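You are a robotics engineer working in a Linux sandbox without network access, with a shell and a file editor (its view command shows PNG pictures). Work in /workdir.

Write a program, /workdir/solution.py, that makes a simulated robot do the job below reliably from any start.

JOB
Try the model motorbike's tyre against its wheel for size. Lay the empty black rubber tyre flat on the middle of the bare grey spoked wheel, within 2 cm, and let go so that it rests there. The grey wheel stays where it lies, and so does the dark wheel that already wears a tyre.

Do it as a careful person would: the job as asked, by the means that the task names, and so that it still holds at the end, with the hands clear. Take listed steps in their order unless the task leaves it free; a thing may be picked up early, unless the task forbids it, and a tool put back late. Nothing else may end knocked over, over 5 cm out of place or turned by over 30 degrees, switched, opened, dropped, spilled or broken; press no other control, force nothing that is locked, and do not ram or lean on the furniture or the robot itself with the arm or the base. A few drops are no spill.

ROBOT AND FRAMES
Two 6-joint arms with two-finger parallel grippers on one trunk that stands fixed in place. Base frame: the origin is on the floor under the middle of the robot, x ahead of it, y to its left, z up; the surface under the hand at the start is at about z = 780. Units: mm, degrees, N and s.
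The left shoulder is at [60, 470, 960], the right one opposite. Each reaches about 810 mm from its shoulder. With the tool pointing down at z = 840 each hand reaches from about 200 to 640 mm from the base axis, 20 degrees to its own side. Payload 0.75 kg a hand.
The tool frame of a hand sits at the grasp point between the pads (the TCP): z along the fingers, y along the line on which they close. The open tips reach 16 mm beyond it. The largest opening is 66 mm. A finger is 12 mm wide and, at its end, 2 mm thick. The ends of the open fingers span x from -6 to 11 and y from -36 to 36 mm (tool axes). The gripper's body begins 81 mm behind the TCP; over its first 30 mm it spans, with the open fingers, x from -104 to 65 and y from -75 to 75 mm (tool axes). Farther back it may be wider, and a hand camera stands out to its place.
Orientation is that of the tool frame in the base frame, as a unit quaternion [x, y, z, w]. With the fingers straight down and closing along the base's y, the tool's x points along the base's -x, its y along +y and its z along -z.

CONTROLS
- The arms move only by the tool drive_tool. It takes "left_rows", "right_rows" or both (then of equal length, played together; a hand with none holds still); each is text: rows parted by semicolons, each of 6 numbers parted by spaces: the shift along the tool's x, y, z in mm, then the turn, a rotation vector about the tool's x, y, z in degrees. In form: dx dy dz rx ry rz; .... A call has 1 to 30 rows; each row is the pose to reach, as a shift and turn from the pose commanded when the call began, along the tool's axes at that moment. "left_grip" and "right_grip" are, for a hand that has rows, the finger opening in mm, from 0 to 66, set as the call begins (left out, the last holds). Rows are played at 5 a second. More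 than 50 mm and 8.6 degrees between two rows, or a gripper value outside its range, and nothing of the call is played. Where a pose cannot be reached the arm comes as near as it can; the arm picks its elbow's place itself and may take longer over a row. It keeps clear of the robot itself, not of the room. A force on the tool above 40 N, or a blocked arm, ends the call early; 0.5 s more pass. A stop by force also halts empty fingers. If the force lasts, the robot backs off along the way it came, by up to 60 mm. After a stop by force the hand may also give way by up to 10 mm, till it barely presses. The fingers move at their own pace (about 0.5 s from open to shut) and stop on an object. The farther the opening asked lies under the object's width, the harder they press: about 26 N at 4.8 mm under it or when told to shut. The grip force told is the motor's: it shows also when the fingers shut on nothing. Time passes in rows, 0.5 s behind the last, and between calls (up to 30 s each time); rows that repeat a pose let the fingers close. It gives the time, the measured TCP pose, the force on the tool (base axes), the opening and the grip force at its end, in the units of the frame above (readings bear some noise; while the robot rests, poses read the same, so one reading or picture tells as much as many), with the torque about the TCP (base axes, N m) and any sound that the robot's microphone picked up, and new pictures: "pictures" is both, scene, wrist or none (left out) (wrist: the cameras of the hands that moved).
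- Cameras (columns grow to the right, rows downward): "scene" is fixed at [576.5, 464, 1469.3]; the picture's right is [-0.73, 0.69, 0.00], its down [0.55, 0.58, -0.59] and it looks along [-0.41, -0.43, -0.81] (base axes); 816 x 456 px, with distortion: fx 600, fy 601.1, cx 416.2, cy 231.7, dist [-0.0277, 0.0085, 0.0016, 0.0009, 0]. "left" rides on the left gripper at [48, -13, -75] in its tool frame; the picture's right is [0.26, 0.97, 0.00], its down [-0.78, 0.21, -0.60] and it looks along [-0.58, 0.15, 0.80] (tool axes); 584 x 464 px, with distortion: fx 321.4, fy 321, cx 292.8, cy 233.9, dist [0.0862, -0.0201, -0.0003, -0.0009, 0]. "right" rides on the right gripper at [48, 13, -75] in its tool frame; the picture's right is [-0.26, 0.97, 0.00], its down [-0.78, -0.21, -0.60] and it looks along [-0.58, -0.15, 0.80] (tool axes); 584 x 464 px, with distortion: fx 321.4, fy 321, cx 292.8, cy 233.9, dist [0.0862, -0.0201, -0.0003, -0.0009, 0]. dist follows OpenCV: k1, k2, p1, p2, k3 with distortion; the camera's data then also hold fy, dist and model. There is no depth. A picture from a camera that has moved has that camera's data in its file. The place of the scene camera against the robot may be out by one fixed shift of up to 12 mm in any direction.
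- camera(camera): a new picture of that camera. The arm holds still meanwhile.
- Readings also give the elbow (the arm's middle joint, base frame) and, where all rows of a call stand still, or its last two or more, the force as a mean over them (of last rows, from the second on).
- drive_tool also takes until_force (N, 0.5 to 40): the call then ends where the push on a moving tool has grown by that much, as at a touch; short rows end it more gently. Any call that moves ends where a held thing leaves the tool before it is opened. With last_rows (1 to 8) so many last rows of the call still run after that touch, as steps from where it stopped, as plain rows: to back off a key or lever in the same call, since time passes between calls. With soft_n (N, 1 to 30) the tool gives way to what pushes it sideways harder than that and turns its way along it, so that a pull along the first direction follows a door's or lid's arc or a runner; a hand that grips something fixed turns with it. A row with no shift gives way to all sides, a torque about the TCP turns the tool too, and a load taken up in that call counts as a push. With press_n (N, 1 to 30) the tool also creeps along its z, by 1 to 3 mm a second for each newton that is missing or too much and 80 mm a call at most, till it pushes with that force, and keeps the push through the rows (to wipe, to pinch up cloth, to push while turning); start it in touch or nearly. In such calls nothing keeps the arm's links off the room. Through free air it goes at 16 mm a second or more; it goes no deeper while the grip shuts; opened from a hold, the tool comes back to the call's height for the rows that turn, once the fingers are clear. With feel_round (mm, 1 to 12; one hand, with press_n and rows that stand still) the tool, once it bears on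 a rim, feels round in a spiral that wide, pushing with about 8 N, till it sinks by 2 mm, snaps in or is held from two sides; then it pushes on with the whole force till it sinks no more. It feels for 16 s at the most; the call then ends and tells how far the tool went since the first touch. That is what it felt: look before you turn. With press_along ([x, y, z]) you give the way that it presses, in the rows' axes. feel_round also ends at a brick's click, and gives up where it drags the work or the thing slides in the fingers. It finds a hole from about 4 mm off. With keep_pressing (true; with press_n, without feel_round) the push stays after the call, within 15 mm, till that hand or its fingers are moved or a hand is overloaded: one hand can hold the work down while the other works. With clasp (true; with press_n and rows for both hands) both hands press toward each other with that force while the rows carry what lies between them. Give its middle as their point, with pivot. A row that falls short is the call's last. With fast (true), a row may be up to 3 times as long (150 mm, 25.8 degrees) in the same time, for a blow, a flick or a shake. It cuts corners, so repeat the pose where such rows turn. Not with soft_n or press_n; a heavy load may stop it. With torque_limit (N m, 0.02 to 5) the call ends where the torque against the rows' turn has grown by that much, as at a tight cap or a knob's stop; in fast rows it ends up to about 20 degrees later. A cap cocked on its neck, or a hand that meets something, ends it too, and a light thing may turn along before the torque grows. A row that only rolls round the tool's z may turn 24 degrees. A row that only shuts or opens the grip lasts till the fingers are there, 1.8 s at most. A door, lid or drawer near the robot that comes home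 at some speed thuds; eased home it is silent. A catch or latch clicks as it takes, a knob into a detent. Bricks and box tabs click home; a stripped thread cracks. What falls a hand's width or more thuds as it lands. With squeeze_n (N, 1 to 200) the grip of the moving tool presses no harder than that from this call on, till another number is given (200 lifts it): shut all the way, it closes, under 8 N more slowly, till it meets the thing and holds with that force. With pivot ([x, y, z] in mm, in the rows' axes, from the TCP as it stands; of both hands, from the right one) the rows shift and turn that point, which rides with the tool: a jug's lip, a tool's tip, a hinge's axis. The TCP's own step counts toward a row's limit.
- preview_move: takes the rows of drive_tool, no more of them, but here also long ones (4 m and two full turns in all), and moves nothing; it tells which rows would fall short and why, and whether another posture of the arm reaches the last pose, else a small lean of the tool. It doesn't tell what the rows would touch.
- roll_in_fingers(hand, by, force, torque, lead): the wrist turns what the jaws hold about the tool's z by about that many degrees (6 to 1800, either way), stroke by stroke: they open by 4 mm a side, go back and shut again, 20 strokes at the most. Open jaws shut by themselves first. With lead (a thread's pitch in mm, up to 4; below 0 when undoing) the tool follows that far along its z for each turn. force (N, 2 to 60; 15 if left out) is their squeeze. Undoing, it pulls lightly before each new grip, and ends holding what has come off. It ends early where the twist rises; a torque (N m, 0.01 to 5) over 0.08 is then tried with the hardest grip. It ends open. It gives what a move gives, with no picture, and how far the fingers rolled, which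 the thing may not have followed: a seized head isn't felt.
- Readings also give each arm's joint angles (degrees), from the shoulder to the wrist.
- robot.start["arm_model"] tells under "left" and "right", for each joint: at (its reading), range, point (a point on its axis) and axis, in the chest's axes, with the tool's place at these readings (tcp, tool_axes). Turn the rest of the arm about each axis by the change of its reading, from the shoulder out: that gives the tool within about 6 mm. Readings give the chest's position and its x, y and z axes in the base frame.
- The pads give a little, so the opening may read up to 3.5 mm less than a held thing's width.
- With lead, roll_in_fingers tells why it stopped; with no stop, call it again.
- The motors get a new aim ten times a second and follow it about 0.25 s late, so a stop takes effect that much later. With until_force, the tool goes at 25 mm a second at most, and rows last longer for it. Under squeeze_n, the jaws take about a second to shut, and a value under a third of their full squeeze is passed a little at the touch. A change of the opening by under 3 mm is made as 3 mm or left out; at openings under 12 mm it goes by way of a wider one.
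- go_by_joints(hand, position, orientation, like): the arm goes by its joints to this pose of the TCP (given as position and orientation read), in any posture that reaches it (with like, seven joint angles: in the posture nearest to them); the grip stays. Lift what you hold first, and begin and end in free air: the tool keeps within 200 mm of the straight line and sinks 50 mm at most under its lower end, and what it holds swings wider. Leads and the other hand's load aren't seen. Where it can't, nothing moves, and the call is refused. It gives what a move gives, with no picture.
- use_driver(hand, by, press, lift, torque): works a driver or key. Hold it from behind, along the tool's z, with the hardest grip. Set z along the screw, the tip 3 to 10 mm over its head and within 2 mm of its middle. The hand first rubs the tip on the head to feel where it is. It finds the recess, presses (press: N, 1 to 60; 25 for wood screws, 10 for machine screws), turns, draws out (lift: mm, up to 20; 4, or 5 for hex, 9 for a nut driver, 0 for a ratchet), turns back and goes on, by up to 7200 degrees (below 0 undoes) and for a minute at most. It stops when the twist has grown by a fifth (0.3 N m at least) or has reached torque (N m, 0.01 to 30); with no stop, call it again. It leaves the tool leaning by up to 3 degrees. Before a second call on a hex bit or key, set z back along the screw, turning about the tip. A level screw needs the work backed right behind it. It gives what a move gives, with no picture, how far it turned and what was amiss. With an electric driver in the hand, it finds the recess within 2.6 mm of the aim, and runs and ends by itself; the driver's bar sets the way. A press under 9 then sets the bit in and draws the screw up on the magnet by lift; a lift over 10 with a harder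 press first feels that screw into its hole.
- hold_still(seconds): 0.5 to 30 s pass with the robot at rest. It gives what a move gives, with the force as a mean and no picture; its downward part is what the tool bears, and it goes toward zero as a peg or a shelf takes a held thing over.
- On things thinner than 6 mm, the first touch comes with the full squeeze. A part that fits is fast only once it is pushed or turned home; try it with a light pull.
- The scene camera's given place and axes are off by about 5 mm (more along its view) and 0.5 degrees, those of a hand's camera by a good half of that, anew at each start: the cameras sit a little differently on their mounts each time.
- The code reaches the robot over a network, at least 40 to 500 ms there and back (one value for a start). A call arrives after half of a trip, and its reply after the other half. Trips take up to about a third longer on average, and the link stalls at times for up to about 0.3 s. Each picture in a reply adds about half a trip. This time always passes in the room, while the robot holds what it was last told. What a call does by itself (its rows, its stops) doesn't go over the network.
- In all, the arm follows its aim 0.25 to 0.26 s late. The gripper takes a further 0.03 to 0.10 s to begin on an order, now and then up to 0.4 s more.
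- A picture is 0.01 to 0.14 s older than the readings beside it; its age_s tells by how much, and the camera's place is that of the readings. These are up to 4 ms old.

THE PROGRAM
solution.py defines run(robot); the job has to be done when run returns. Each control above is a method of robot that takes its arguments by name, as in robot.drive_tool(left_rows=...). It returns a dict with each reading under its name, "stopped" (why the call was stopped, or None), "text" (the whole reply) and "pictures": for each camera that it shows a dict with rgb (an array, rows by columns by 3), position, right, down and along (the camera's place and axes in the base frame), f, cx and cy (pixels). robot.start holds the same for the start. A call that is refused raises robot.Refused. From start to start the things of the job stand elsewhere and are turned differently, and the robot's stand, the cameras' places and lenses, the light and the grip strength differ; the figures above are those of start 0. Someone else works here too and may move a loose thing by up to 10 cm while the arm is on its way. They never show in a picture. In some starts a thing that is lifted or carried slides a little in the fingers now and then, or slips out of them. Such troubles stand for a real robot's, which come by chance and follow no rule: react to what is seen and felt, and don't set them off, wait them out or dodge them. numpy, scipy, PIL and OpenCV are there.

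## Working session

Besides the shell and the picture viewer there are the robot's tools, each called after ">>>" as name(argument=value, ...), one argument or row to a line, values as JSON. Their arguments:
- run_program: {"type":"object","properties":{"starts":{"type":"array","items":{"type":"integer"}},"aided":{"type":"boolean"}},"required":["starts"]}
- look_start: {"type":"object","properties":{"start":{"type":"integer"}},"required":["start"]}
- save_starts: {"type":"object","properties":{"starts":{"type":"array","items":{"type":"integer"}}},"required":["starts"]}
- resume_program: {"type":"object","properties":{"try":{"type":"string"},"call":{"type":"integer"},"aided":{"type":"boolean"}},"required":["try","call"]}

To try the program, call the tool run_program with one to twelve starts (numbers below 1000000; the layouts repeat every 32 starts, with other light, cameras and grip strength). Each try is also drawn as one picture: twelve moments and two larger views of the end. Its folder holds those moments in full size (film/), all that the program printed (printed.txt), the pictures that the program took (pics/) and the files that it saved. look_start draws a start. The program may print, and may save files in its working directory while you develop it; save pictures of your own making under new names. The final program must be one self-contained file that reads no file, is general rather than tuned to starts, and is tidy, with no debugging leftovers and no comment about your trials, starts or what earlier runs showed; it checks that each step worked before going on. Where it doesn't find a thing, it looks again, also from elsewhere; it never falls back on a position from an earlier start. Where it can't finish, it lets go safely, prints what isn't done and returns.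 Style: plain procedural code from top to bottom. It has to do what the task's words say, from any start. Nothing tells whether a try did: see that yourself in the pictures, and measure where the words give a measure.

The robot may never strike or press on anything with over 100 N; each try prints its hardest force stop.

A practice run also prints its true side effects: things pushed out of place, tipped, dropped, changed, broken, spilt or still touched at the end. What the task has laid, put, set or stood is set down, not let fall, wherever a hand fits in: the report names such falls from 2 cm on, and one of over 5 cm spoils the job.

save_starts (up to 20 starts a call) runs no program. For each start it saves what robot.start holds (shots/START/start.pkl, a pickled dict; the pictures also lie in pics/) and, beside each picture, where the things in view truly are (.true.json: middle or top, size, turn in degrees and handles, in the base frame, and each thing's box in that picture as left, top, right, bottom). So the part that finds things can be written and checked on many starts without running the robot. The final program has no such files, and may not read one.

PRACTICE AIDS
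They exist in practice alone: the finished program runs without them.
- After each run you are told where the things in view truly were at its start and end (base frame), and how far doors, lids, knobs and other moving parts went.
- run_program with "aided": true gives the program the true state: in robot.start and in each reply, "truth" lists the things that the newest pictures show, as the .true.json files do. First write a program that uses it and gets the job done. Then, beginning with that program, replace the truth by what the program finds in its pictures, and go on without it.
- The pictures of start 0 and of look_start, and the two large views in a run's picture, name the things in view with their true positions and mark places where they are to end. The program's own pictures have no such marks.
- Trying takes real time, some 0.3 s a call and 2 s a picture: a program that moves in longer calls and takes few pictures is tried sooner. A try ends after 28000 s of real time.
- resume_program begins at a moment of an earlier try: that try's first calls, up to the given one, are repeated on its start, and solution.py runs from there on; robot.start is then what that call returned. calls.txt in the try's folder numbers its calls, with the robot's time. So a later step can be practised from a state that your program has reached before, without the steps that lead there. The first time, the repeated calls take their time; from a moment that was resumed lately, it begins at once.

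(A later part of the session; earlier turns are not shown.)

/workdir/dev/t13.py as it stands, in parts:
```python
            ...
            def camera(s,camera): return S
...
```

View /workdir/dev/s5218.png

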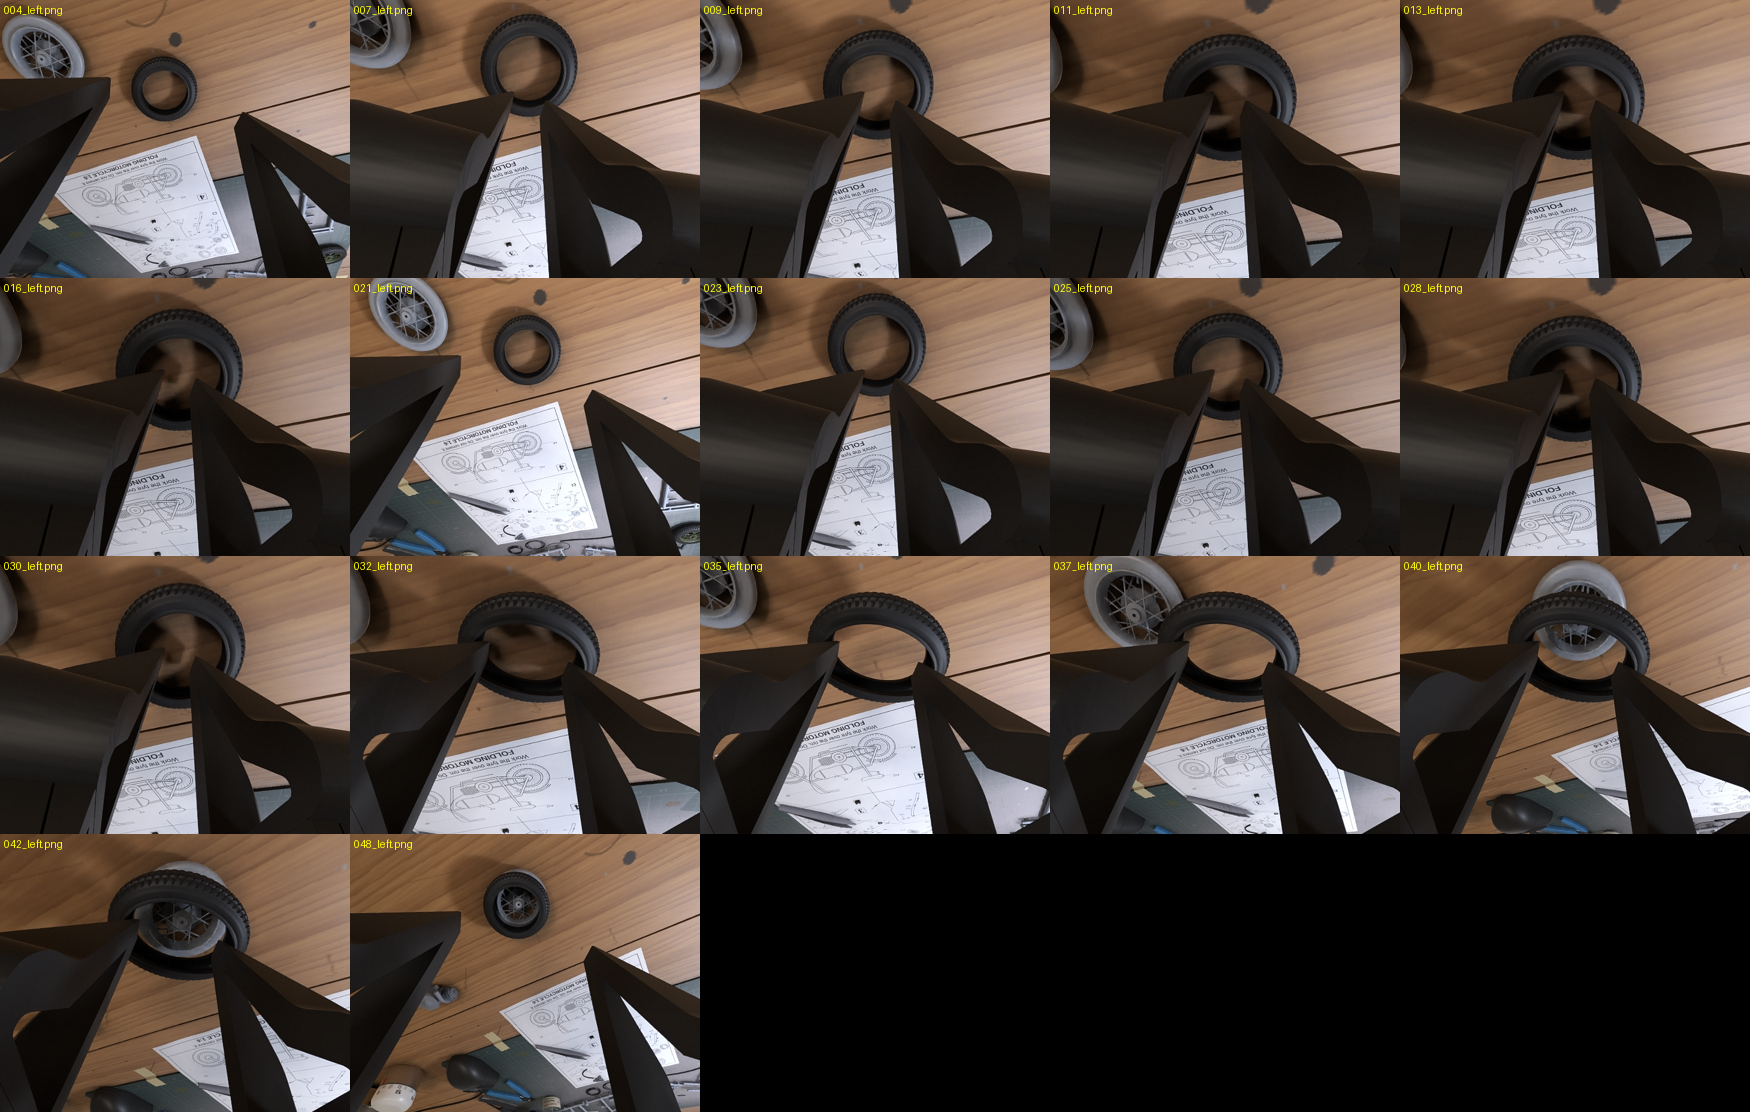

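View /workdir/dev/s13065.png

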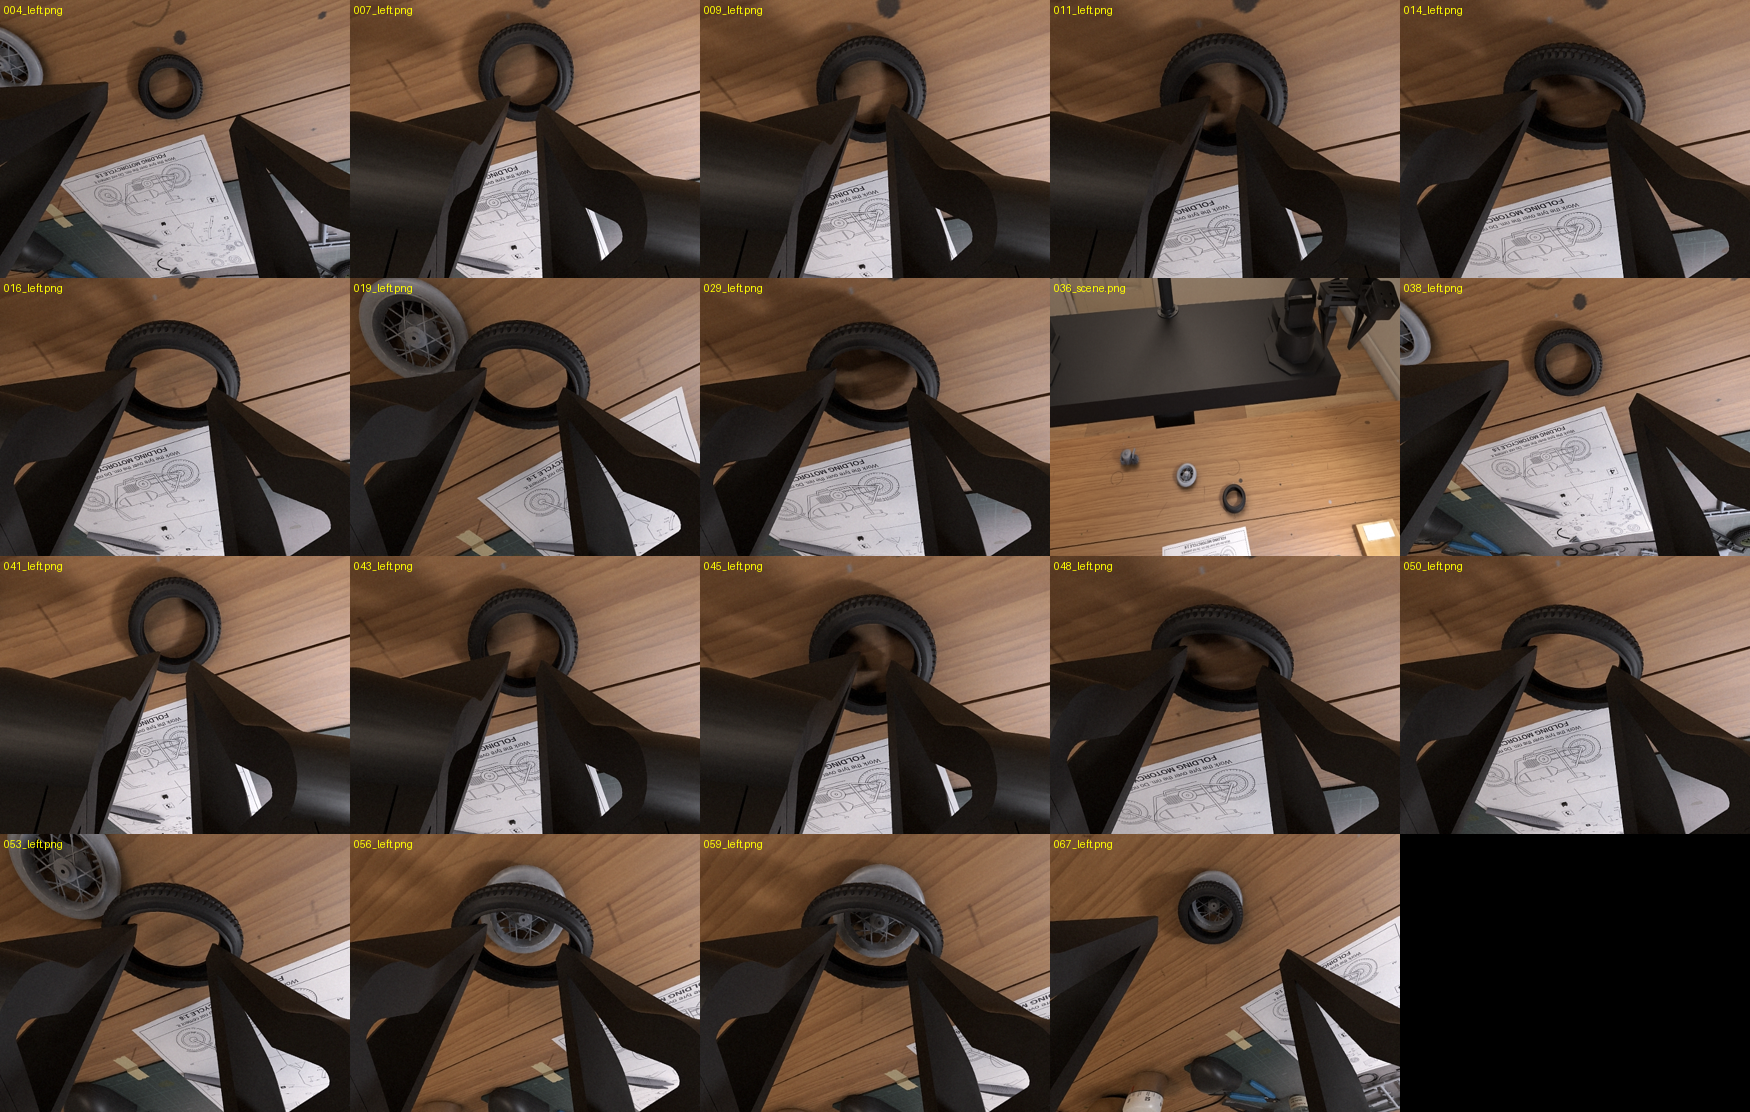

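View /workdir/dev/s16428.png

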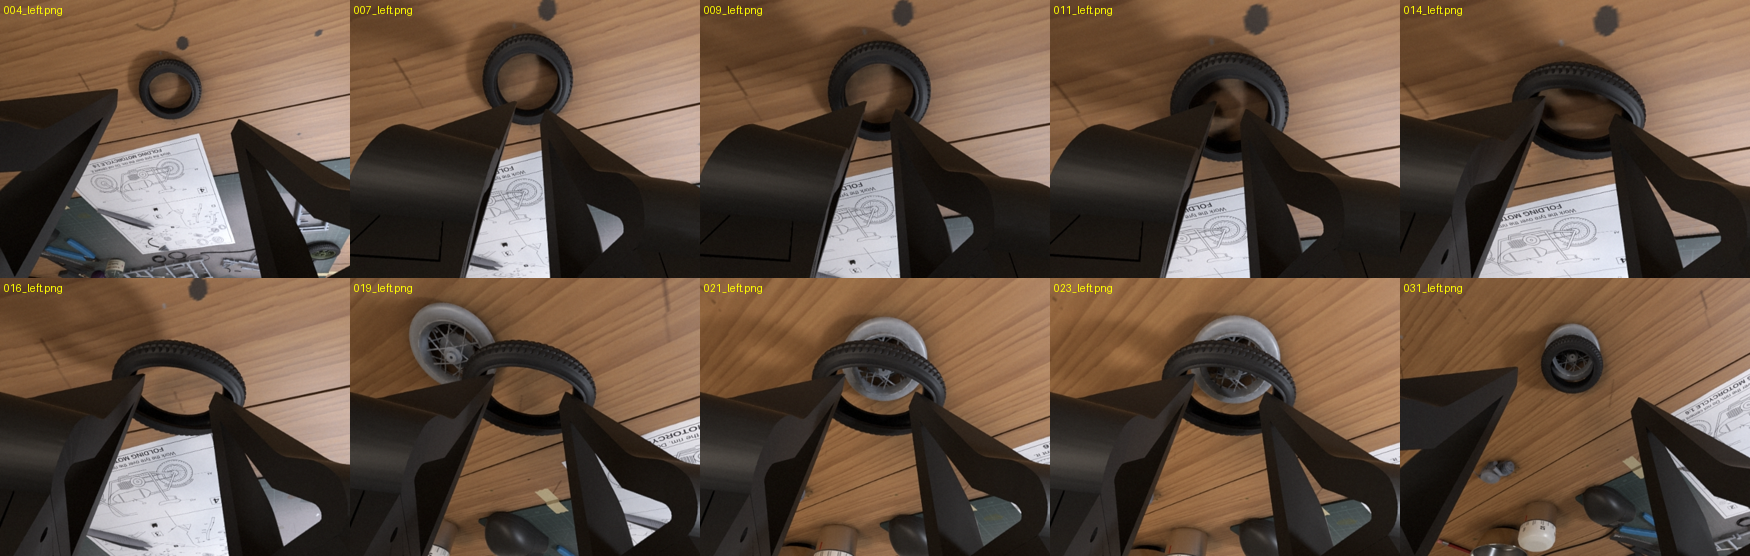

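```bash
cd /workdir/dev; cat shim.py; cat build.sh; cat sm.sh; grep -n "NOTE\|DBG" job.py arm.py vision.py | cut -c1-220; ls
```

```text
import pickle
LOG=[]
class Spy:
    def __init__(s,robot): s.r=robot; s.start=robot.start; s.Refused=robot.Refused; LOG.append(('start',{},robot.start))
    def __getattr__(s,name):
        def call(**kw):
            r=getattr(s.r,name)(**kw); LOG.append((name,kw,r))
            extra=[l[:160] for l in r['text'].split('\n') if not l.startswith(('left_','right_','chest','clock','left joints allow','right joints allow'))]
            if extra and name not in('preview_move','camera'): NOTE('  !',len(LOG)-1,name,extra)
            return r
        return call
NOTES=[]
def NOTE(*a): NOTES.append(' '.join(str(x) for x in a))
def truth(name):
    for n,kw,r in LOG[::-1]:
        for t in r.get('truth',[]):
            if name in t['name']: return t
def DBG(arm,tag,ring,name):
    t=truth(name)
    if ring is None: return NOTE(len(LOG)-1,tag,'NONE',t and t['centre'])
    NOTE(len(LOG)-1,tag,'tip',pose(arm)[0],'err' if t else 'at',ring['centre']-(t['centre'] if t else 0),'tilt',np.degrees(ring['frame'][:2,2]),'sup %.2f'%ring['support'],'lvl',np.degrees(arm['level'][:2,2]),'true',t and t['centre'])
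np.set_printoptions(linewidth=200,suppress=True,precision=1)
_run=run
def run(robot):
    try: _run(Spy(robot))
    finally:
        pickle.dump(LOG,open('log.pkl','wb')); open('notes.txt','w').write('\n'.join(NOTES)+'\n')
def rel():
    t,w=truth('rubber tyre'),truth('spoked wheel')
    if not (t and w): return None
    c=np.array(t['corners']); n=unit(np.cross(c[2]-c[0],c[3]-c[1]))
    return np.subtract(t['centre'],w['centre']).tolist(),'tilt',round(float(np.degrees(np.arccos(abs(n[2]))))),'wheel',w['centre'],w['tilt']
#!/bin/bash
cd /workdir/dev
cat vision.py arm.py job.py | grep -vE '^\s*(DBG|NOTE)\(' > final.py
python3 -c "import ast;ast.parse(open('final.py').read())" && awk 'length>120{print FILENAME": "FNR": "length}' final.py; wc -l final.py
#!/bin/bash
# summary of runs with prefix $1
for d in $(ls -d /workdir/runs/$1_start* | sort -V); do echo "== $(basename $d)"; grep -E "${2:-grip miss|oval|RELEASE|OPENED|RISEN|PUT|NONE|!}" $d/notes.txt | sed "s/\.0\b//g; s/lvl.*//; s/'//g; s/  */ /g" | tr '\n' ';'; echo; done
job.py:16:    NOTE('places', places, [(r['centre'], round(r['support'], 2)) for r in doubtful])
job.py:45:        DBG(arm, 'hover', tyre, 'rubber tyre')
job.py:77:        DBG(arm, 'h%g' % height, tyre, 'rubber tyre')
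job.py:84:    NOTE('   grip miss', to_tool(arm, tyre)["centre"] - [0, 0, -GRIP_DEPTH])
job.py:90:    NOTE('   oval %.2f %.2f sup %.2f' % (length, width, oval["support"]), to_tool(arm, oval)["centre"], read(arm, 'finger_gap'))
job.py:103:    DBG(arm, 'held', tyre, 'rubber tyre')
job.py:104:    NOTE('      inhand', seat["centre"], np.degrees(seat['frame'][:2, 2]), read(arm, 'finger_gap'))
job.py:121:        NOTE('      miss', held_tyre(arm)["centre"] - centre)
job.py:138:        DBG(arm, 'wheel', seen, 'spoked wheel')
job.py:152:            DBG(arm, 'wheel%d' % above, wheel, 'spoked wheel')
job.py:157:                NOTE('   RELEASE', rel())
job.py:178:    NOTE('   OPENED', rel())
job.py:181:    NOTE('   RISEN', rel())
job.py:203:            NOTE('PUT BACK')
arm.py:55:        NOTE('  ! REFUSED', order)
arm.py:75:        NOTE('   calib', arm["calibration"][0], '%.2f' % arm["calibration"][1])
vision.py:256:    NOTE('   hub', radius.flat[contrast.argmax()].round(1), 'contrast %.2f' % contrast.max(), 'neutral %.2f' % sample(view["neutral"], pixels)[radius < 19].mean(), 'tilt %.0f' % tilt(tyre))
a1.py
a2.py
a3.py
a4.py
a5.py
a6.py
arm.py
build.sh
ends_021.png
exp1.py
exp2.py
exp3.py
exp4.py
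final.py
fit0.py
hubs.pkl
job.py
lag.py
lg.py
off.py
s13065.png
s16428.png
s5218.png
sheet.py
shim.py
sm.sh
sol_dev_011.py
t1.py
t10.py
t11.py
t12.py
t13.py
t2.py
t3.py
t4.py
t5.py
t6.py
t7.py
t8.py
t9.py
v1
v2
v3
v4
vision.py
z.py
z2.py
```

```bash
cd /workdir/dev; mkdir -p v5; cp vision.py arm.py job.py final.py v5/; cat vision.py arm.py job.py shim.py > ../solution.py
```

```text
(no output)
```

>>> run_program(
  starts=[16428,13065,28,5218,14186],
  aided=true,
)

```text
start 16428: the program ran to its end; ended at 43 s after 25 calls; force stops 0; side effects: none; picture: runs/023_start16428/film.png
truly, at the start (base frame, mm): black rubber tyre middle [440.0, 250.0, 787.0]; grey spoked wheel middle [376.0, 50.0, 787.0], turned 159.0 degrees; grey model engine middle [438.0, -147.0, 793.0], turned -90.0 degrees; timer dial middle [575.0, -185.0, 828.0], turned to 0.0 degrees (shut 0.0, open 355.0); kitchen timer middle [575.0, -185.0, 797.0], turned -90.0 degrees; black computer mouse middle [630.0, -69.0, 801.0], turned -87.0 degrees; left mouse button middle [653.0, -50.0, 810.0], turned to -0.0 degrees (shut 0.0, open 2.0); right mouse button middle [656.0, -85.0, 810.0], turned to -0.0 degrees (shut 0.0, open 2.0); scroll wheel middle [662.0, -68.0, 802.0], turned to 0.0 degrees (shut 0.0, open 360.0); steel tweezers middle [654.0, 112.0, 788.0], turned 43.0 degrees; tweezer leg middle [652.0, 102.0, 788.0], turned to -0.0 degrees (shut 0.0, open 6.0); tiny black bracket middle [642.0, 168.0, 785.0], turned -85.0 degrees; instruction sheet middle [657.0, 175.0, 783.0], its own corners [[502.0, 268.0, 780.0], [517.0, 61.0, 780.0], [811.0, 82.0, 783.0], [797.0, 289.0, 784.0]], 100% lying open
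truly, at the end (base frame, mm): black rubber tyre middle [378.0, 49.0, 799.0]; grey spoked wheel middle [376.0, 49.0, 787.0], turned 158.0 degrees; pencil middle [600.0, -425.0, 784.0], turned -2.0 degrees; wooden display base middle [610.0, 590.0, 789.0], turned -90.0 degrees; steel parts dish middle [595.0, -305.0, 801.0], turned -90.0 degrees; grey model engine middle [438.0, -147.0, 793.0], turned -90.0 degrees; timer dial middle [575.0, -185.0, 828.0], turned to 0.0 degrees (shut 0.0, open 355.0); magnifying glass middle [650.0, -550.0, 789.0], turned -20.0 degrees; wooden stirrer middle [557.0, 755.0, 781.0], turned -88.0 degrees; kitchen timer middle [575.0, -185.0, 797.0], turned -90.0 degrees
truly, parts that move: timer dial turns from 0 (shut) to 355 (open) degrees: 0 at the start, 0 to 0 on the way, 0 at the end; left mouse button turns from 0 (shut) to 2 (open) degrees: -0 at the start, -0 to -0 on the way, -0 at the end; right mouse button turns from 0 (shut) to 2 (open) degrees: -0 at the start, -0 to -0 on the way, -0 at the end; scroll wheel turns from 0 (shut) to 360 (open) degrees: 0 at the start, 0 to 0 on the way, 0 at the end; tweezer leg turns from 0 (shut) to 6 (open) degrees: -0 at the start, -0 to -0 on the way, -0 at the end
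Done: the tyre rests on the wheel, 2 mm from its middle.

start 13065: the program ran to its end; ended at 46 s after 27 calls; force stops 0; side effects: none; picture: runs/023_start13065/film.png
truly, at the start (base frame, mm): black rubber tyre middle [440.0, 200.0, 787.0]; grey spoked wheel middle [376.0, 71.0, 787.0], turned 54.0 degrees; grey model engine middle [312.0, -92.0, 793.0], turned -90.0 degrees; wooden display base middle [610.0, 540.0, 789.0], turned -90.0 degrees; narrow sprue middle [698.0, 357.0, 787.0], turned -90.0 degrees; timer dial middle [575.0, -235.0, 828.0], turned to 0.0 degrees (shut 0.0, open 355.0); black computer mouse middle [630.0, -119.0, 801.0], turned -87.0 degrees; steel tweezers middle [654.0, 62.0, 788.0], turned 43.0 degrees; tiny black bracket middle [642.0, 118.0, 785.0], turned -85.0 degrees; tweezer leg middle [652.0, 52.0, 788.0], turned to -0.0 degrees (shut 0.0, open 6.0); kitchen timer middle [575.0, -235.0, 797.0], turned -90.0 degrees; instruction sheet middle [657.0, 125.0, 783.0], its own corners [[502.0, 218.0, 780.0], [517.0, 11.0, 780.0], [811.0, 32.0, 783.0], [797.0, 239.0, 784.0]], 100% lying open; left mouse button middle [653.0, -100.0, 810.0], turned to -0.0 degrees (shut 0.0, open 2.0); right mouse button middle [656.0, -135.0, 810.0], turned to -0.0 degrees (shut 0.0, open 2.0); scroll wheel middle [662.0, -118.0, 802.0], turned to 0.0 degrees (shut 0.0, open 360.0); wooden stirrer middle [557.0, 705.0, 781.0], turned -88.0 degrees
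truly, at the end (base frame, mm): black rubber tyre middle [376.0, 70.0, 799.0]; grey spoked wheel middle [378.0, 70.0, 787.0], turned 53.0 degrees; pencil middle [600.0, -475.0, 784.0], turned -2.0 degrees; steel parts dish middle [595.0, -355.0, 801.0], turned -90.0 degrees; wooden display base middle [610.0, 540.0, 789.0], turned -90.0 degrees; timer dial middle [575.0, -235.0, 828.0], turned to 0.0 degrees (shut 0.0, open 355.0); kitchen timer middle [575.0, -235.0, 797.0], turned -90.0 degrees; grey model engine middle [312.0, -92.0, 793.0], turned -90.0 degrees; magnifying glass middle [650.0, -600.0, 789.0], turned -20.0 degrees
truly, parts that move: timer dial turns from 0 (shut) to 355 (open) degrees: 0 at the start, 0 to 0 on the way, 0 at the end; tweezer leg turns from 0 (shut) to 6 (open) degrees: -0 at the start, -0 to -0 on the way, -0 at the end; left mouse button turns from 0 (shut) to 2 (open) degrees: -0 at the start, -0 to -0 on the way, -0 at the end; right mouse button turns from 0 (shut) to 2 (open) degrees: -0 at the start, -0 to -0 on the way, -0 at the end; scroll wheel turns from 0 (shut) to 360 (open) degrees: 0 at the start, 0 to 0 on the way, 0 at the end
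Done: the tyre rests on the wheel, 1 mm from its middle.

start 28: the program ran to its end; ended at 48 s after 25 calls; force stops 0; side effects: none; picture: runs/023_start28/film.png
truly, at the start (base frame, mm): black rubber tyre middle [440.0, 200.0, 787.0]; grey spoked wheel middle [443.0, 57.0, 787.0], turned 110.0 degrees; grey model engine middle [358.0, -92.0, 793.0], turned -90.0 degrees; timer dial middle [575.0, -235.0, 828.0], turned to 0.0 degrees (shut 0.0, open 355.0); black computer mouse middle [630.0, -119.0, 801.0], turned -87.0 degrees; left mouse button middle [653.0, -100.0, 810.0], turned to -0.0 degrees (shut 0.0, open 2.0); kitchen timer middle [575.0, -235.0, 797.0], turned -90.0 degrees; steel tweezers middle [654.0, 62.0, 788.0], turned 43.0 degrees; right mouse button middle [656.0, -135.0, 810.0], turned to -0.0 degrees (shut 0.0, open 2.0); tweezer leg middle [652.0, 52.0, 788.0], turned to -0.0 degrees (shut 0.0, open 6.0); scroll wheel middle [662.0, -118.0, 802.0], turned to 0.0 degrees (shut 0.0, open 360.0); tiny black bracket middle [642.0, 118.0, 785.0], turned -85.0 degrees; wooden display base middle [610.0, 540.0, 789.0], turned -90.0 degrees; instruction sheet middle [657.0, 125.0, 783.0], its own corners [[502.0, 218.0, 780.0], [517.0, 11.0, 780.0], [811.0, 32.0, 783.0], [797.0, 239.0, 784.0]], 100% lying open; narrow sprue middle [698.0, 357.0, 787.0], turned -90.0 degrees
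truly, at the end (base frame, mm): black rubber tyre middle [445.0, 55.0, 799.0]; grey spoked wheel middle [443.0, 57.0, 787.0], turned 110.0 degrees; pencil middle [600.0, -475.0, 784.0], turned -2.0 degrees; steel parts dish middle [595.0, -355.0, 801.0], turned -90.0 degrees; timer dial middle [575.0, -235.0, 828.0], turned to 0.0 degrees (shut 0.0, open 355.0); kitchen timer middle [575.0, -235.0, 797.0], turned -90.0 degrees; grey model engine middle [358.0, -92.0, 793.0], turned -90.0 degrees; magnifying glass middle [650.0, -600.0, 789.0], turned -20.0 degrees
truly, parts that move: timer dial turns from 0 (shut) to 355 (open) degrees: 0 at the start, 0 to 0 on the way, 0 at the end; left mouse button turns from 0 (shut) to 2 (open) degrees: -0 at the start, -0 to -0 on the way, -0 at the end; right mouse button turns from 0 (shut) to 2 (open) degrees: -0 at the start, -0 to -0 on the way, -0 at the end; tweezer leg turns from 0 (shut) to 6 (open) degrees: -0 at the start, -0 to -0 on the way, -0 at the end; scroll wheel turns from 0 (shut) to 360 (open) degrees: 0 at the start, 0 to 0 on the way, 0 at the end
Done: the tyre rests on the wheel, 2 mm from its middle.

start 5218: the program ran to its end; ended at 42 s after 27 calls; force stops 0; side effects: none; picture: runs/023_start5218/film.png
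truly, at the start (base frame, mm): black rubber tyre middle [440.0, 250.0, 787.0]; grey spoked wheel middle [386.0, 168.0, 787.0], turned 121.0 degrees; grey model engine middle [438.0, 14.0, 793.0], turned -90.0 degrees; wooden display base middle [610.0, 590.0, 789.0], turned -90.0 degrees; timer dial middle [575.0, -185.0, 828.0], turned to 0.0 degrees (shut 0.0, open 355.0); black computer mouse middle [630.0, -69.0, 801.0], turned -87.0 degrees; kitchen timer middle [575.0, -185.0, 797.0], turned -90.0 degrees; left mouse button middle [653.0, -50.0, 810.0], turned to -0.0 degrees (shut 0.0, open 2.0); steel tweezers middle [654.0, 112.0, 788.0], turned 43.0 degrees; tweezer leg middle [652.0, 102.0, 788.0], turned to -0.0 degrees (shut 0.0, open 6.0); wooden stirrer middle [557.0, 755.0, 781.0], turned -88.0 degrees; right mouse button middle [656.0, -85.0, 810.0], turned to -0.0 degrees (shut 0.0, open 2.0); scroll wheel middle [662.0, -68.0, 802.0], turned to 0.0 degrees (shut 0.0, open 360.0); narrow sprue middle [698.0, 407.0, 787.0], turned -90.0 degrees; tiny black bracket middle [642.0, 168.0, 785.0], turned -85.0 degrees; yellow paint brush middle [592.0, 740.0, 782.0], turned -96.0 degrees
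truly, at the end (base frame, mm): black rubber tyre middle [388.0, 165.0, 799.0]; grey spoked wheel middle [386.0, 168.0, 787.0], turned 121.0 degrees; pencil middle [600.0, -425.0, 784.0], turned -2.0 degrees; wooden display base middle [610.0, 590.0, 789.0], turned -90.0 degrees; steel parts dish middle [595.0, -305.0, 801.0], turned -90.0 degrees; timer dial middle [575.0, -185.0, 828.0], turned to 0.0 degrees (shut 0.0, open 355.0); magnifying glass middle [650.0, -550.0, 789.0], turned -20.0 degrees; kitchen timer middle [575.0, -185.0, 797.0], turned -90.0 degrees
truly, parts that move: timer dial turns from 0 (shut) to 355 (open) degrees: 0 at the start, 0 to 0 on the way, 0 at the end; left mouse button turns from 0 (shut) to 2 (open) degrees: -0 at the start, -0 to -0 on the way, -0 at the end; tweezer leg turns from 0 (shut) to 6 (open) degrees: -0 at the start, -0 to -0 on the way, -0 at the end; right mouse button turns from 0 (shut) to 2 (open) degrees: -0 at the start, -0 to -0 on the way, -0 at the end; scroll wheel turns from 0 (shut) to 360 (open) degrees: 0 at the start, 0 to 0 on the way, 0 at the end
Done: the tyre rests on the wheel, 3 mm from its middle.

start 14186: the program ran to its end; ended at 41 s after 25 calls; force stops 0; side effects: none; picture: runs/023_start14186/film.png
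truly, at the start (base frame, mm): black rubber tyre middle [440.0, 200.0, 787.0]; grey spoked wheel middle [448.0, 49.0, 787.0], turned -52.0 degrees; wooden display base middle [610.0, 540.0, 789.0], turned -90.0 degrees; grey model engine middle [438.0, -211.0, 793.0], turned -90.0 degrees; narrow sprue middle [698.0, 357.0, 787.0], turned -90.0 degrees; instruction sheet middle [657.0, 125.0, 783.0], its own corners [[502.0, 218.0, 780.0], [517.0, 11.0, 780.0], [811.0, 32.0, 783.0], [796.0, 239.0, 784.0]], 100% lying open; timer dial middle [575.0, -235.0, 828.0], turned to 0.0 degrees (shut 0.0, open 355.0); kitchen timer middle [575.0, -235.0, 797.0], turned -90.0 degrees; yellow paint brush middle [592.0, 691.0, 782.0], turned -96.0 degrees; black computer mouse middle [630.0, -119.0, 801.0], turned -87.0 degrees; lamp head middle [740.0, 568.0, 1173.0], turned to 0.0 degrees (shut -25.0, open 45.0); steel tweezers middle [654.0, 62.0, 788.0], turned 43.0 degrees; left mouse button middle [653.0, -100.0, 810.0], turned to -0.0 degrees (shut 0.0, open 2.0); tweezer leg middle [652.0, 52.0, 788.0], turned to -0.0 degrees (shut 0.0, open 6.0); right mouse button middle [656.0, -135.0, 810.0], turned to -0.0 degrees (shut 0.0, open 2.0); scroll wheel middle [662.0, -117.0, 802.0], turned to 0.0 degrees (shut 0.0, open 360.0)
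truly, at the end (base frame, mm): black rubber tyre middle [449.0, 47.0, 799.0]; grey spoked wheel middle [448.0, 49.0, 787.0], turned -51.0 degrees; pencil middle [600.0, -475.0, 784.0], turned -2.0 degrees; grey model engine middle [438.0, -211.0, 793.0], turned -90.0 degrees; steel parts dish middle [595.0, -355.0, 801.0], turned -90.0 degrees; timer dial middle [575.0, -235.0, 828.0], turned to 0.0 degrees (shut 0.0, open 355.0); kitchen timer middle [575.0, -235.0, 797.0], turned -90.0 degrees; magnifying glass middle [650.0, -600.0, 789.0], turned -20.0 degrees
truly, parts that move: timer dial turns from 0 (shut) to 355 (open) degrees: 0 at the start, 0 to 0 on the way, 0 at the end; lamp head turns from -25 (shut) to 45 (open) degrees: 0 at the start, 0 to 0 on the way, 0 at the end; left mouse button turns from 0 (shut) to 2 (open) degrees: -0 at the start, -0 to -0 on the way, -0 at the end; tweezer leg turns from 0 (shut) to 6 (open) degrees: -0 at the start, -0 to -0 on the way, -0 at the end; right mouse button turns from 0 (shut) to 2 (open) degrees: -0 at the start, -0 to -0 on the way, -0 at the end; scroll wheel turns from 0 (shut) to 360 (open) degrees: 0 at the start, 0 to 0 on the way, 0 at the end; nipper handle turns from 0 (shut) to 18 (open) degrees: -0 at the start, -0 to -0 on the way, -0 at the end
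Done: the tyre rests on the wheel, 1 mm from its middle.
```

```bash
cd /workdir/runs; for s in 022_start16428 023_start16428 022_start14186 021_start28; do echo == $s; awk '{printf "%s:%s:%s ",$1,$2,substr($4,1,3)}' $s/calls.txt; echo; done; for s in 16428 13065; do cat 023_start$s/notes.txt | cut -c1-200; done; cat 022_start16428/pics/023_left.json
```

```text
== 022_start16428
1:6.5:dri 2:9.3:dri 3:9.4:cam 4:12.1:dri 5:12.3:cam 6:14.2:dri 7:14.3:cam 8:16.1:dri 9:16.2:cam 10:18.1:dri 11:18.2:cam 12:20.3:dri 13:20.4:cam 14:23.7:dri 15:23.8:cam 16:26.6:dri 17:26.8:cam 18:28.7:dri 19:28.8:cam 20:31.4:dri 21:32.6:dri 22:34.3:dri 23:35.7:dri 24:37.3:dri 25:37.5:cam 26:47.6:dri 
== 023_start16428
1:6.3:dri 2:9.1:dri 3:9.2:cam 4:11.9:dri 5:12.2:cam 6:14.1:dri 7:14.2:cam 8:15.8:dri 9:15.9:cam 10:17.8:dri 11:17.9:cam 12:19.9:dri 13:20.0:cam 14:23.0:dri 15:23.1:cam 16:25.8:dri 17:25.9:cam 18:27.6:dri 19:27.7:cam 20:29.8:dri 21:31.3:dri 22:32.7:dri 23:34.4:dri 24:34.5:cam 25:43.2:dri 
== 022_start14186
1:5.8:dri 2:8.6:dri 3:8.7:cam 4:11.1:dri 5:11.1:cam 6:12.9:dri 7:13.0:cam 8:14.5:dri 9:14.6:cam 10:17.3:dri 11:17.4:cam 12:19.4:dri 13:19.5:cam 14:22.1:dri 15:22.2:cam 16:25.3:dri 17:25.4:cam 18:27.2:dri 19:27.3:cam 20:29.7:dri 21:31.1:dri 22:32.5:dri 23:34.0:dri 24:34.1:cam 25:44.9:dri 
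== 021_start28
1:6.2:dri 2:9.6:dri 3:9.8:cam 4:12.5:dri 5:12.8:cam 6:14.9:dri 7:15.2:cam 8:17.2:dri 9:17.5:cam 10:20.6:dri 11:20.8:cam 12:23.3:dri 13:23.6:cam 14:26.3:dri 15:26.6:cam 16:30.2:dri 17:31.6:dri 18:31.9:cam 19:33.9:dri 20:35.3:dri 21:35.6:cam 22:38.0:dri 23:39.4:dri 24:40.8:dri 25:42.6:dri 26:44.2:dri 27:46.0:dri 28:46.3:cam 29:55.3:dri 
places {'wheel': array([360.8,  61.6, 787. ]), 'tyre': array([427.1, 264.7, 787. ])} []
   calib [ 5.2 -2.9 -3.3] 1.00
3 hover tip [413.8 272.5 874.5] err [-3.8  9.6 -3.5] tilt [ 4.3 -3. ] sup 0.97 lvl [0. 0.] true [440.0, 250.0, 787.0]
   hub 15.8 contrast 0.25 neutral 0.02 tilt 5
5 h40 tip [443.1 255.2 825.1] err [ 1.7  5.9 -1. ] tilt [-0.2  0.5] sup 0.92 lvl [-4.3  3. ] true [440.0, 250.0, 787.0]
7 h18 tip [441.2 255.6 803.9] err [ 0.8  6.1 -0.5] tilt [ 0.4 -0. ] sup 0.87 lvl [-4.1  2.5] true [440.0, 250.0, 787.0]
9 h-2 tip [440.9 255.8 784.5] err [ 0.4  6.1 -0.4] tilt [-0.   0.7] sup 0.72 lvl [-4.1  2.5] true [440.0, 250.0, 787.0]
   grip miss [ 0.7  0.  -0.1]
   oval 0.84 1.16 sup 0.68 [ 1.1  0.2 -3.1] 38.4
13 held tip [442.4 255.6 820.9] err [-0.7  6.3 -0. ] tilt [ 3.6 -2.6] sup 0.81 lvl [-4.1  2.5] true [442.0, 250.0, 824.0]
      inhand [ 1.3  0.1 -3.1] [-4.8 -0.2] 38.7
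      miss [-0.4  1.4 -1.9]
15 held tip [411.3  98.5 818.2] err [1.3 8.7 0.6] tilt [ 0.5 -0.5] sup 0.79 lvl [-4.1  2.5] true [409.0, 91.0, 821.0]
      inhand [ 1.2  0.  -3.5] [-5.4  0.1] 38.7
15 wheel tip [411.3  98.5 818.2] err [ 2.9  9.4 -1.7] tilt [-1.9 -1.7] sup 1.00 lvl [-4.1  2.5] true [376.0, 50.0, 787.0]
      miss [0.  1.1 0. ]
17 held tip [378.9  58.4 818.2] err [ 2.5  9.8 -0.8] tilt [-1.6  0.8] sup 0.77 lvl [-2.3  4.2] true [376.0, 49.0, 822.0]
      inhand [ 0.2  0.  -3.1] [-3.5 -0.3] 38.7
17 wheel34 tip [378.9  58.4 818.2] err [3.3 9.3 0.1] tilt [ 0. -0.] sup 1.00 lvl [-2.3  4.2] true [376.0, 50.0, 787.0]
      miss [ 0.6 -1.5 -0.4]
19 held tip [380.1  57.4 809.6] err [ 2.   9.6 -0.8] tilt [ 0.6 -0.5] sup 0.73 lvl [-2.3  4.2] true [377.0, 49.0, 813.0]
      inhand [ 1.5 -0.2 -2.7] [-4.4 -0.1] 38.7
19 wheel26 tip [380.1  57.4 809.6] err [ 2.8  9.7 -0. ] tilt [ 0.1 -0. ] sup 1.00 lvl [-2.3  4.2] true [376.0, 50.0, 787.0]
      miss [-0.6  0.9 -0.7]
   RELEASE ([0.0, 1.0, 14.0], 'tilt', 1, 'wheel', [376.0, 50.0, 787.0], 0)
   OPENED ([2.0, 0.0, 12.0], 'tilt', 4, 'wheel', [376.0, 49.0, 787.0], 0)
   RISEN ([2.0, 0.0, 12.0], 'tilt', 4, 'wheel', [376.0, 49.0, 787.0], 0)
   calib [ 5.2 -2.9 -3.3] 1.00
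24 hover tip [369.7  71.1 891.1] err [ 3.9  8.4 -0.8] tilt [ 4.1 -1.9] sup 0.71 lvl [-2.3  4.2] true [378.0, 49.0, 799.0]
   hub 2.0 contrast 2.13 neutral 0.91 tilt 5
places {'wheel': array([369.2,  68.8, 787. ]), 'tyre': array([435.3, 198.2, 787. ])} []
   calib [1.2 1.2 1.2] 0.99
3 hover tip [422.9 208.1 874.3] err [ 5.6 -4.6 -2.2] tilt [-2.2 -2.2] sup 0.94 lvl [0. 0.] true [440.0, 200.0, 787.0]
   hub 15.8 contrast 0.10 neutral 0.00 tilt 3
5 h40 tip [442.9 190.  823.8] err [ 1.5 -7.3 -3.1] tilt [-0.1  1. ] sup 0.92 lvl [2.2 2.2] true [440.0, 200.0, 787.0]
7 h18 tip [439.8 195.6 800.4] err [ 0.2 -6.5 -2.5] tilt [ 0.4 -0.1] sup 0.80 lvl [2.3 1.3] true [440.0, 200.0, 787.0]
9 h-2 tip [443.  192.2 783.8] err [-0.1 -6.4 -2.1] tilt [-0.1  0.9] sup 0.79 lvl [2.3 1.3] true [440.0, 200.0, 787.0]
   grip miss [ 3.3 -0.7  0.9]
   oval 0.82 1.15 sup 0.65 [ 4.3  0.7 -0.4] 38.4
13 held tip [442.8 192.5 819.5] err [ 0.1 -5.5 -2.6] tilt [-9.7  6.6] sup 0.66 lvl [2.3 1.3] true [442.0, 200.0, 819.0]
      inhand [1.7 1.2 3.1] [12.3 -0.5] 38.7
      miss [ 0.5 -0.5 -0.3]
15 held tip [419.7 103.7 825.4] err [-0.5 -4.4 -4.5] tilt [-0.7 14.1] sup 0.83 lvl [2.3 1.3] true [419.0, 112.0, 827.0]
      inhand [2.9 1.9 3.5] [21.9  9. ] 38.7
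15 wheel tip [419.7 103.7 825.4] err [-1.6 -5.6 -4.2] tilt [-1.6  1.2] sup 1.00 lvl [2.3 1.3] true [376.0, 71.0, 787.0]
      miss [ 0.2  0.9 -1.1]
17 held tip [373.7  62.7 822.7] err [-0.9 -6.9 -2.7] tilt [ 4.4 -6.3] sup 0.78 lvl [3.8 0.1] true [373.0, 73.0, 825.0]
      inhand [3.4 0.6 1.4] [7.  9.4] 39.0
17 wheel34 tip [373.7  62.7 822.7] err [-1.2 -8.8 -3.7] tilt [-0.  0.] sup 0.67 lvl [3.8 0.1] true [376.0, 71.0, 787.0]
      miss [-1.4  2.4 -4.8]
      miss [ 0.9 -2.5  1. ]
20 held tip [377.3  56.3 811.3] err [-1.2 -8.5 -1.7] tilt [0.2 0.3] sup 0.76 lvl [3.8 0.1] true [377.0, 68.0, 812.0]
      inhand [3.3 0.6 1.4] [6.7 9.7] 39.0
20 wheel26 tip [377.3  56.3 811.3] err [-1.6 -9.4 -1.6] tilt [-0.1  0.1] sup 1.00 lvl [3.8 0.1] true [376.0, 71.0, 787.0]
      miss [0.6 1.4 2.6]
      miss [-1.1  1.1 -0.5]
   RELEASE ([-1.0, 0.0, 12.0], 'tilt', 7, 'wheel', [376.0, 71.0, 789.0], 11)
   OPENED ([-2.0, 0.0, 12.0], 'tilt', 4, 'wheel', [378.0, 70.0, 787.0], 0)
   RISEN ([-2.0, 0.0, 12.0], 'tilt', 4, 'wheel', [378.0, 70.0, 787.0], 0)
   calib [1.1 1.  0.8] 1.00
26 hover tip [364.8  73.4 891.4] err [-2.3 -9.7 -1.4] tilt [-1.6 -2.4] sup 0.78 lvl [3.8 0.1] true [376.0, 70.0, 799.0]
   hub 1.4 contrast 1.69 neutral 0.86 tilt 3
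{"position": [345.3, 86.4, 901.5], "right": [0.6075, 0.7933, -0.039], "down": [0.6506, -0.4688, 0.5976], "along": [0.4558, -0.3883, -0.8009], "f": 321.4, "cx": 292.8, "cy": 233.9, "fy": 321.0, "dist": [0.0862, -0.0201, -0.0003, -0.0009, 0], "model": "radial", "age_s": 0.036}
```

```bash
cd /workdir; cat > solution.py <<'E'
import numpy as np
def run(robot):
    r = robot.camera(camera="left")
    t = {x['name']: x for x in r['truth']}
    a, w = t['black rubber tyre'], t['grey spoked wheel']
    c = np.array(a['corners']); n = np.cross(c[2]-c[0], c[3]-c[1]); n /= np.linalg.norm(n)
    print('tyre-wheel', np.subtract(a['centre'], w['centre']), 'tyre tilt %.0f' % np.degrees(np.arccos(abs(n[2]))), n.round(2), 'wheel', w['centre'], w['tilt'], 'tcp', robot.start['left_position'], robot.start['left_finger_gap'], robot.start['left_contact_force'])
E
```

```text
(no output)
```

>>> resume_program(
  try="022_start16428",
  call=18,
  aided=true,
)

```text
start 16428: the program ran to its end; ended at 29 s after 1 calls; force stops 0; side effects: tyre is still touched; picture: runs/024_start16428/film.png
truly, at the start (base frame, mm): black rubber tyre middle [440.0, 250.0, 787.0]; grey spoked wheel middle [376.0, 50.0, 787.0], turned 159.0 degrees; grey model engine middle [438.0, -147.0, 793.0], turned -90.0 degrees; timer dial middle [575.0, -185.0, 828.0], turned to 0.0 degrees (shut 0.0, open 355.0); kitchen timer middle [575.0, -185.0, 797.0], turned -90.0 degrees; black computer mouse middle [630.0, -69.0, 801.0], turned -87.0 degrees; left mouse button middle [653.0, -50.0, 810.0], turned to -0.0 degrees (shut 0.0, open 2.0); right mouse button middle [656.0, -85.0, 810.0], turned to -0.0 degrees (shut 0.0, open 2.0); scroll wheel middle [662.0, -68.0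, 802.0], turned to 0.0 degrees (shut 0.0, open 360.0); steel tweezers middle [654.0, 112.0, 788.0], turned 43.0 degrees; tweezer leg middle [652.0, 102.0, 788.0], turned to -0.0 degrees (shut 0.0, open 6.0); tiny black bracket middle [642.0, 168.0, 785.0], turned -85.0 degrees; instruction sheet middle [657.0, 175.0, 783.0], its own corners [[502.0, 268.0, 780.0], [517.0, 61.0, 780.0], [811.0, 82.0, 783.0], [797.0, 289.0, 784.0]], 100% lying open
truly, at the end (base frame, mm): black rubber tyre middle [378.0, 47.0, 815.0]; grey spoked wheel middle [376.0, 50.0, 787.0], turned 159.0 degrees; grey model engine middle [438.0, -147.0, 793.0], turned -90.0 degrees; black computer mouse middle [630.0, -69.0, 801.0], turned -87.0 degrees; steel tweezers middle [654.0, 112.0, 788.0], turned 43.0 degrees; tweezer leg middle [652.0, 102.0, 788.0], turned to -0.0 degrees (shut 0.0, open 6.0); left mouse button middle [653.0, -50.0, 810.0], turned to -0.0 degrees (shut 0.0, open 2.0); timer dial middle [575.0, -185.0, 828.0], turned to 0.0 degrees (shut 0.0, open 355.0); kitchen timer middle [575.0, -185.0, 797.0], turned -90.0 degrees; right mouse button middle [656.0, -85.0, 810.0], turned to -0.0 degrees (shut 0.0, open 2.0); instruction sheet middle [657.0, 175.0, 783.0], its own corners [[502.0, 268.0, 780.0], [517.0, 61.0, 780.0], [811.0, 82.0, 783.0], [797.0, 289.0, 784.0]], 100% lying open; pencil middle [600.0, -425.0, 784.0], turned -2.0 degrees; curved black tubing middle [761.0, 121.0, 784.0]; steel parts dish middle [595.0, -305.0, 801.0], turned -90.0 degrees; grey engine plate middle [788.0, 136.0, 785.0], turned -90.0 degrees; magnifying glass middle [650.0, -550.0, 789.0], turned -20.0 degrees
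truly, parts that move: timer dial turns from 0 (shut) to 355 (open) degrees: 0 at the start, 0 to 0 on the way, 0 at the end; left mouse button turns from 0 (shut) to 2 (open) degrees: -0 at the start, -0 to -0 on the way, -0 at the end; right mouse button turns from 0 (shut) to 2 (open) degrees: -0 at the start, -0 to -0 on the way, -0 at the end; scroll wheel turns from 0 (shut) to 360 (open) degrees: 0 at the start, 0 to 0 on the way, 0 at the end; tweezer leg turns from 0 (shut) to 6 (open) degrees: -0 at the start, -0 to -0 on the way, -0 at the end
tyre-wheel [ 2. -3. 28.] tyre tilt 4 [0.01 0.06 1.  ] wheel [376.0, 50.0, 787.0] 0 tcp [383.1, 52.8, 826.9] 38.7 [-3.9, 3.6, 4.9]
```

>>> resume_program(
  try="022_start16428",
  call=21,
  aided=true,
)

```text
start 16428: the program ran to its end; ended at 33 s after 1 calls; force stops 0; side effects: tyre is still touched; picture: runs/025_start16428/film.png
truly, at the start (base frame, mm): black rubber tyre middle [440.0, 250.0, 787.0]; grey spoked wheel middle [376.0, 50.0, 787.0], turned 159.0 degrees; grey model engine middle [438.0, -147.0, 793.0], turned -90.0 degrees; timer dial middle [575.0, -185.0, 828.0], turned to 0.0 degrees (shut 0.0, open 355.0); kitchen timer middle [575.0, -185.0, 797.0], turned -90.0 degrees; black computer mouse middle [630.0, -69.0, 801.0], turned -87.0 degrees; left mouse button middle [653.0, -50.0, 810.0], turned to -0.0 degrees (shut 0.0, open 2.0); right mouse button middle [656.0, -85.0, 810.0], turned to -0.0 degrees (shut 0.0, open 2.0); scroll wheel middle [662.0, -68.0, 802.0], turned to 0.0 degrees (shut 0.0, open 360.0); steel tweezers middle [654.0, 112.0, 788.0], turned 43.0 degrees; tweezer leg middle [652.0, 102.0, 788.0], turned to -0.0 degrees (shut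 0.0, open 6.0); tiny black bracket middle [642.0, 168.0, 785.0], turned -85.0 degrees; instruction sheet middle [657.0, 175.0, 783.0], its own corners [[502.0, 268.0, 780.0], [517.0, 61.0, 780.0], [811.0, 82.0, 783.0], [797.0, 289.0, 784.0]], 100% lying open
truly, at the end (base frame, mm): black rubber tyre middle [378.0, 49.0, 803.0]; grey spoked wheel middle [375.0, 50.0, 787.0], turned 159.0 degrees; grey model engine middle [438.0, -147.0, 793.0], turned -90.0 degrees; black computer mouse middle [630.0, -69.0, 801.0], turned -87.0 degrees; steel tweezers middle [654.0, 112.0, 788.0], turned 43.0 degrees; tweezer leg middle [652.0, 102.0, 788.0], turned to -0.0 degrees (shut 0.0, open 6.0); left mouse button middle [653.0, -50.0, 810.0], turned to -0.0 degrees (shut 0.0, open 2.0); timer dial middle [575.0, -185.0, 828.0], turned to 0.0 degrees (shut 0.0, open 355.0); kitchen timer middle [575.0, -185.0, 797.0], turned -90.0 degrees; right mouse button middle [656.0, -85.0, 810.0], turned to -0.0 degrees (shut 0.0, open 2.0); instruction sheet middle [657.0, 175.0, 783.0], its own corners [[502.0, 268.0, 780.0], [517.0, 61.0, 780.0], [811.0, 82.0, 783.0], [797.0, 289.0, 784.0]], 100% lying open; pencil middle [600.0, -425.0, 784.0], turned -2.0 degrees; curved black tubing middle [761.0, 121.0, 784.0]; steel parts dish middle [595.0, -305.0, 801.0], turned -90.0 degrees; grey engine plate middle [788.0, 136.0, 785.0], turned -90.0 degrees; magnifying glass middle [650.0, -550.0, 789.0], turned -20.0 degrees
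truly, parts that move: timer dial turns from 0 (shut) to 355 (open) degrees: 0 at the start, 0 to 0 on the way, 0 at the end; left mouse button turns from 0 (shut) to 2 (open) degrees: -0 at the start, -0 to -0 on the way, -0 at the end; right mouse button turns from 0 (shut) to 2 (open) degrees: -0 at the start, -0 to -0 on the way, -0 at the end; scroll wheel turns from 0 (shut) to 360 (open) degrees: 0 at the start, 0 to 0 on the way, 0 at the end; tweezer leg turns from 0 (shut) to 6 (open) degrees: -0 at the start, -0 to -0 on the way, -0 at the end
tyre-wheel [ 3. -1. 16.] tyre tilt 3 [0.05 0.01 1.  ] wheel [375.0, 50.0, 787.0] 0 tcp [383.9, 54.0, 815.5] 38.7 [-11.2, 14.3, -0.6]
```

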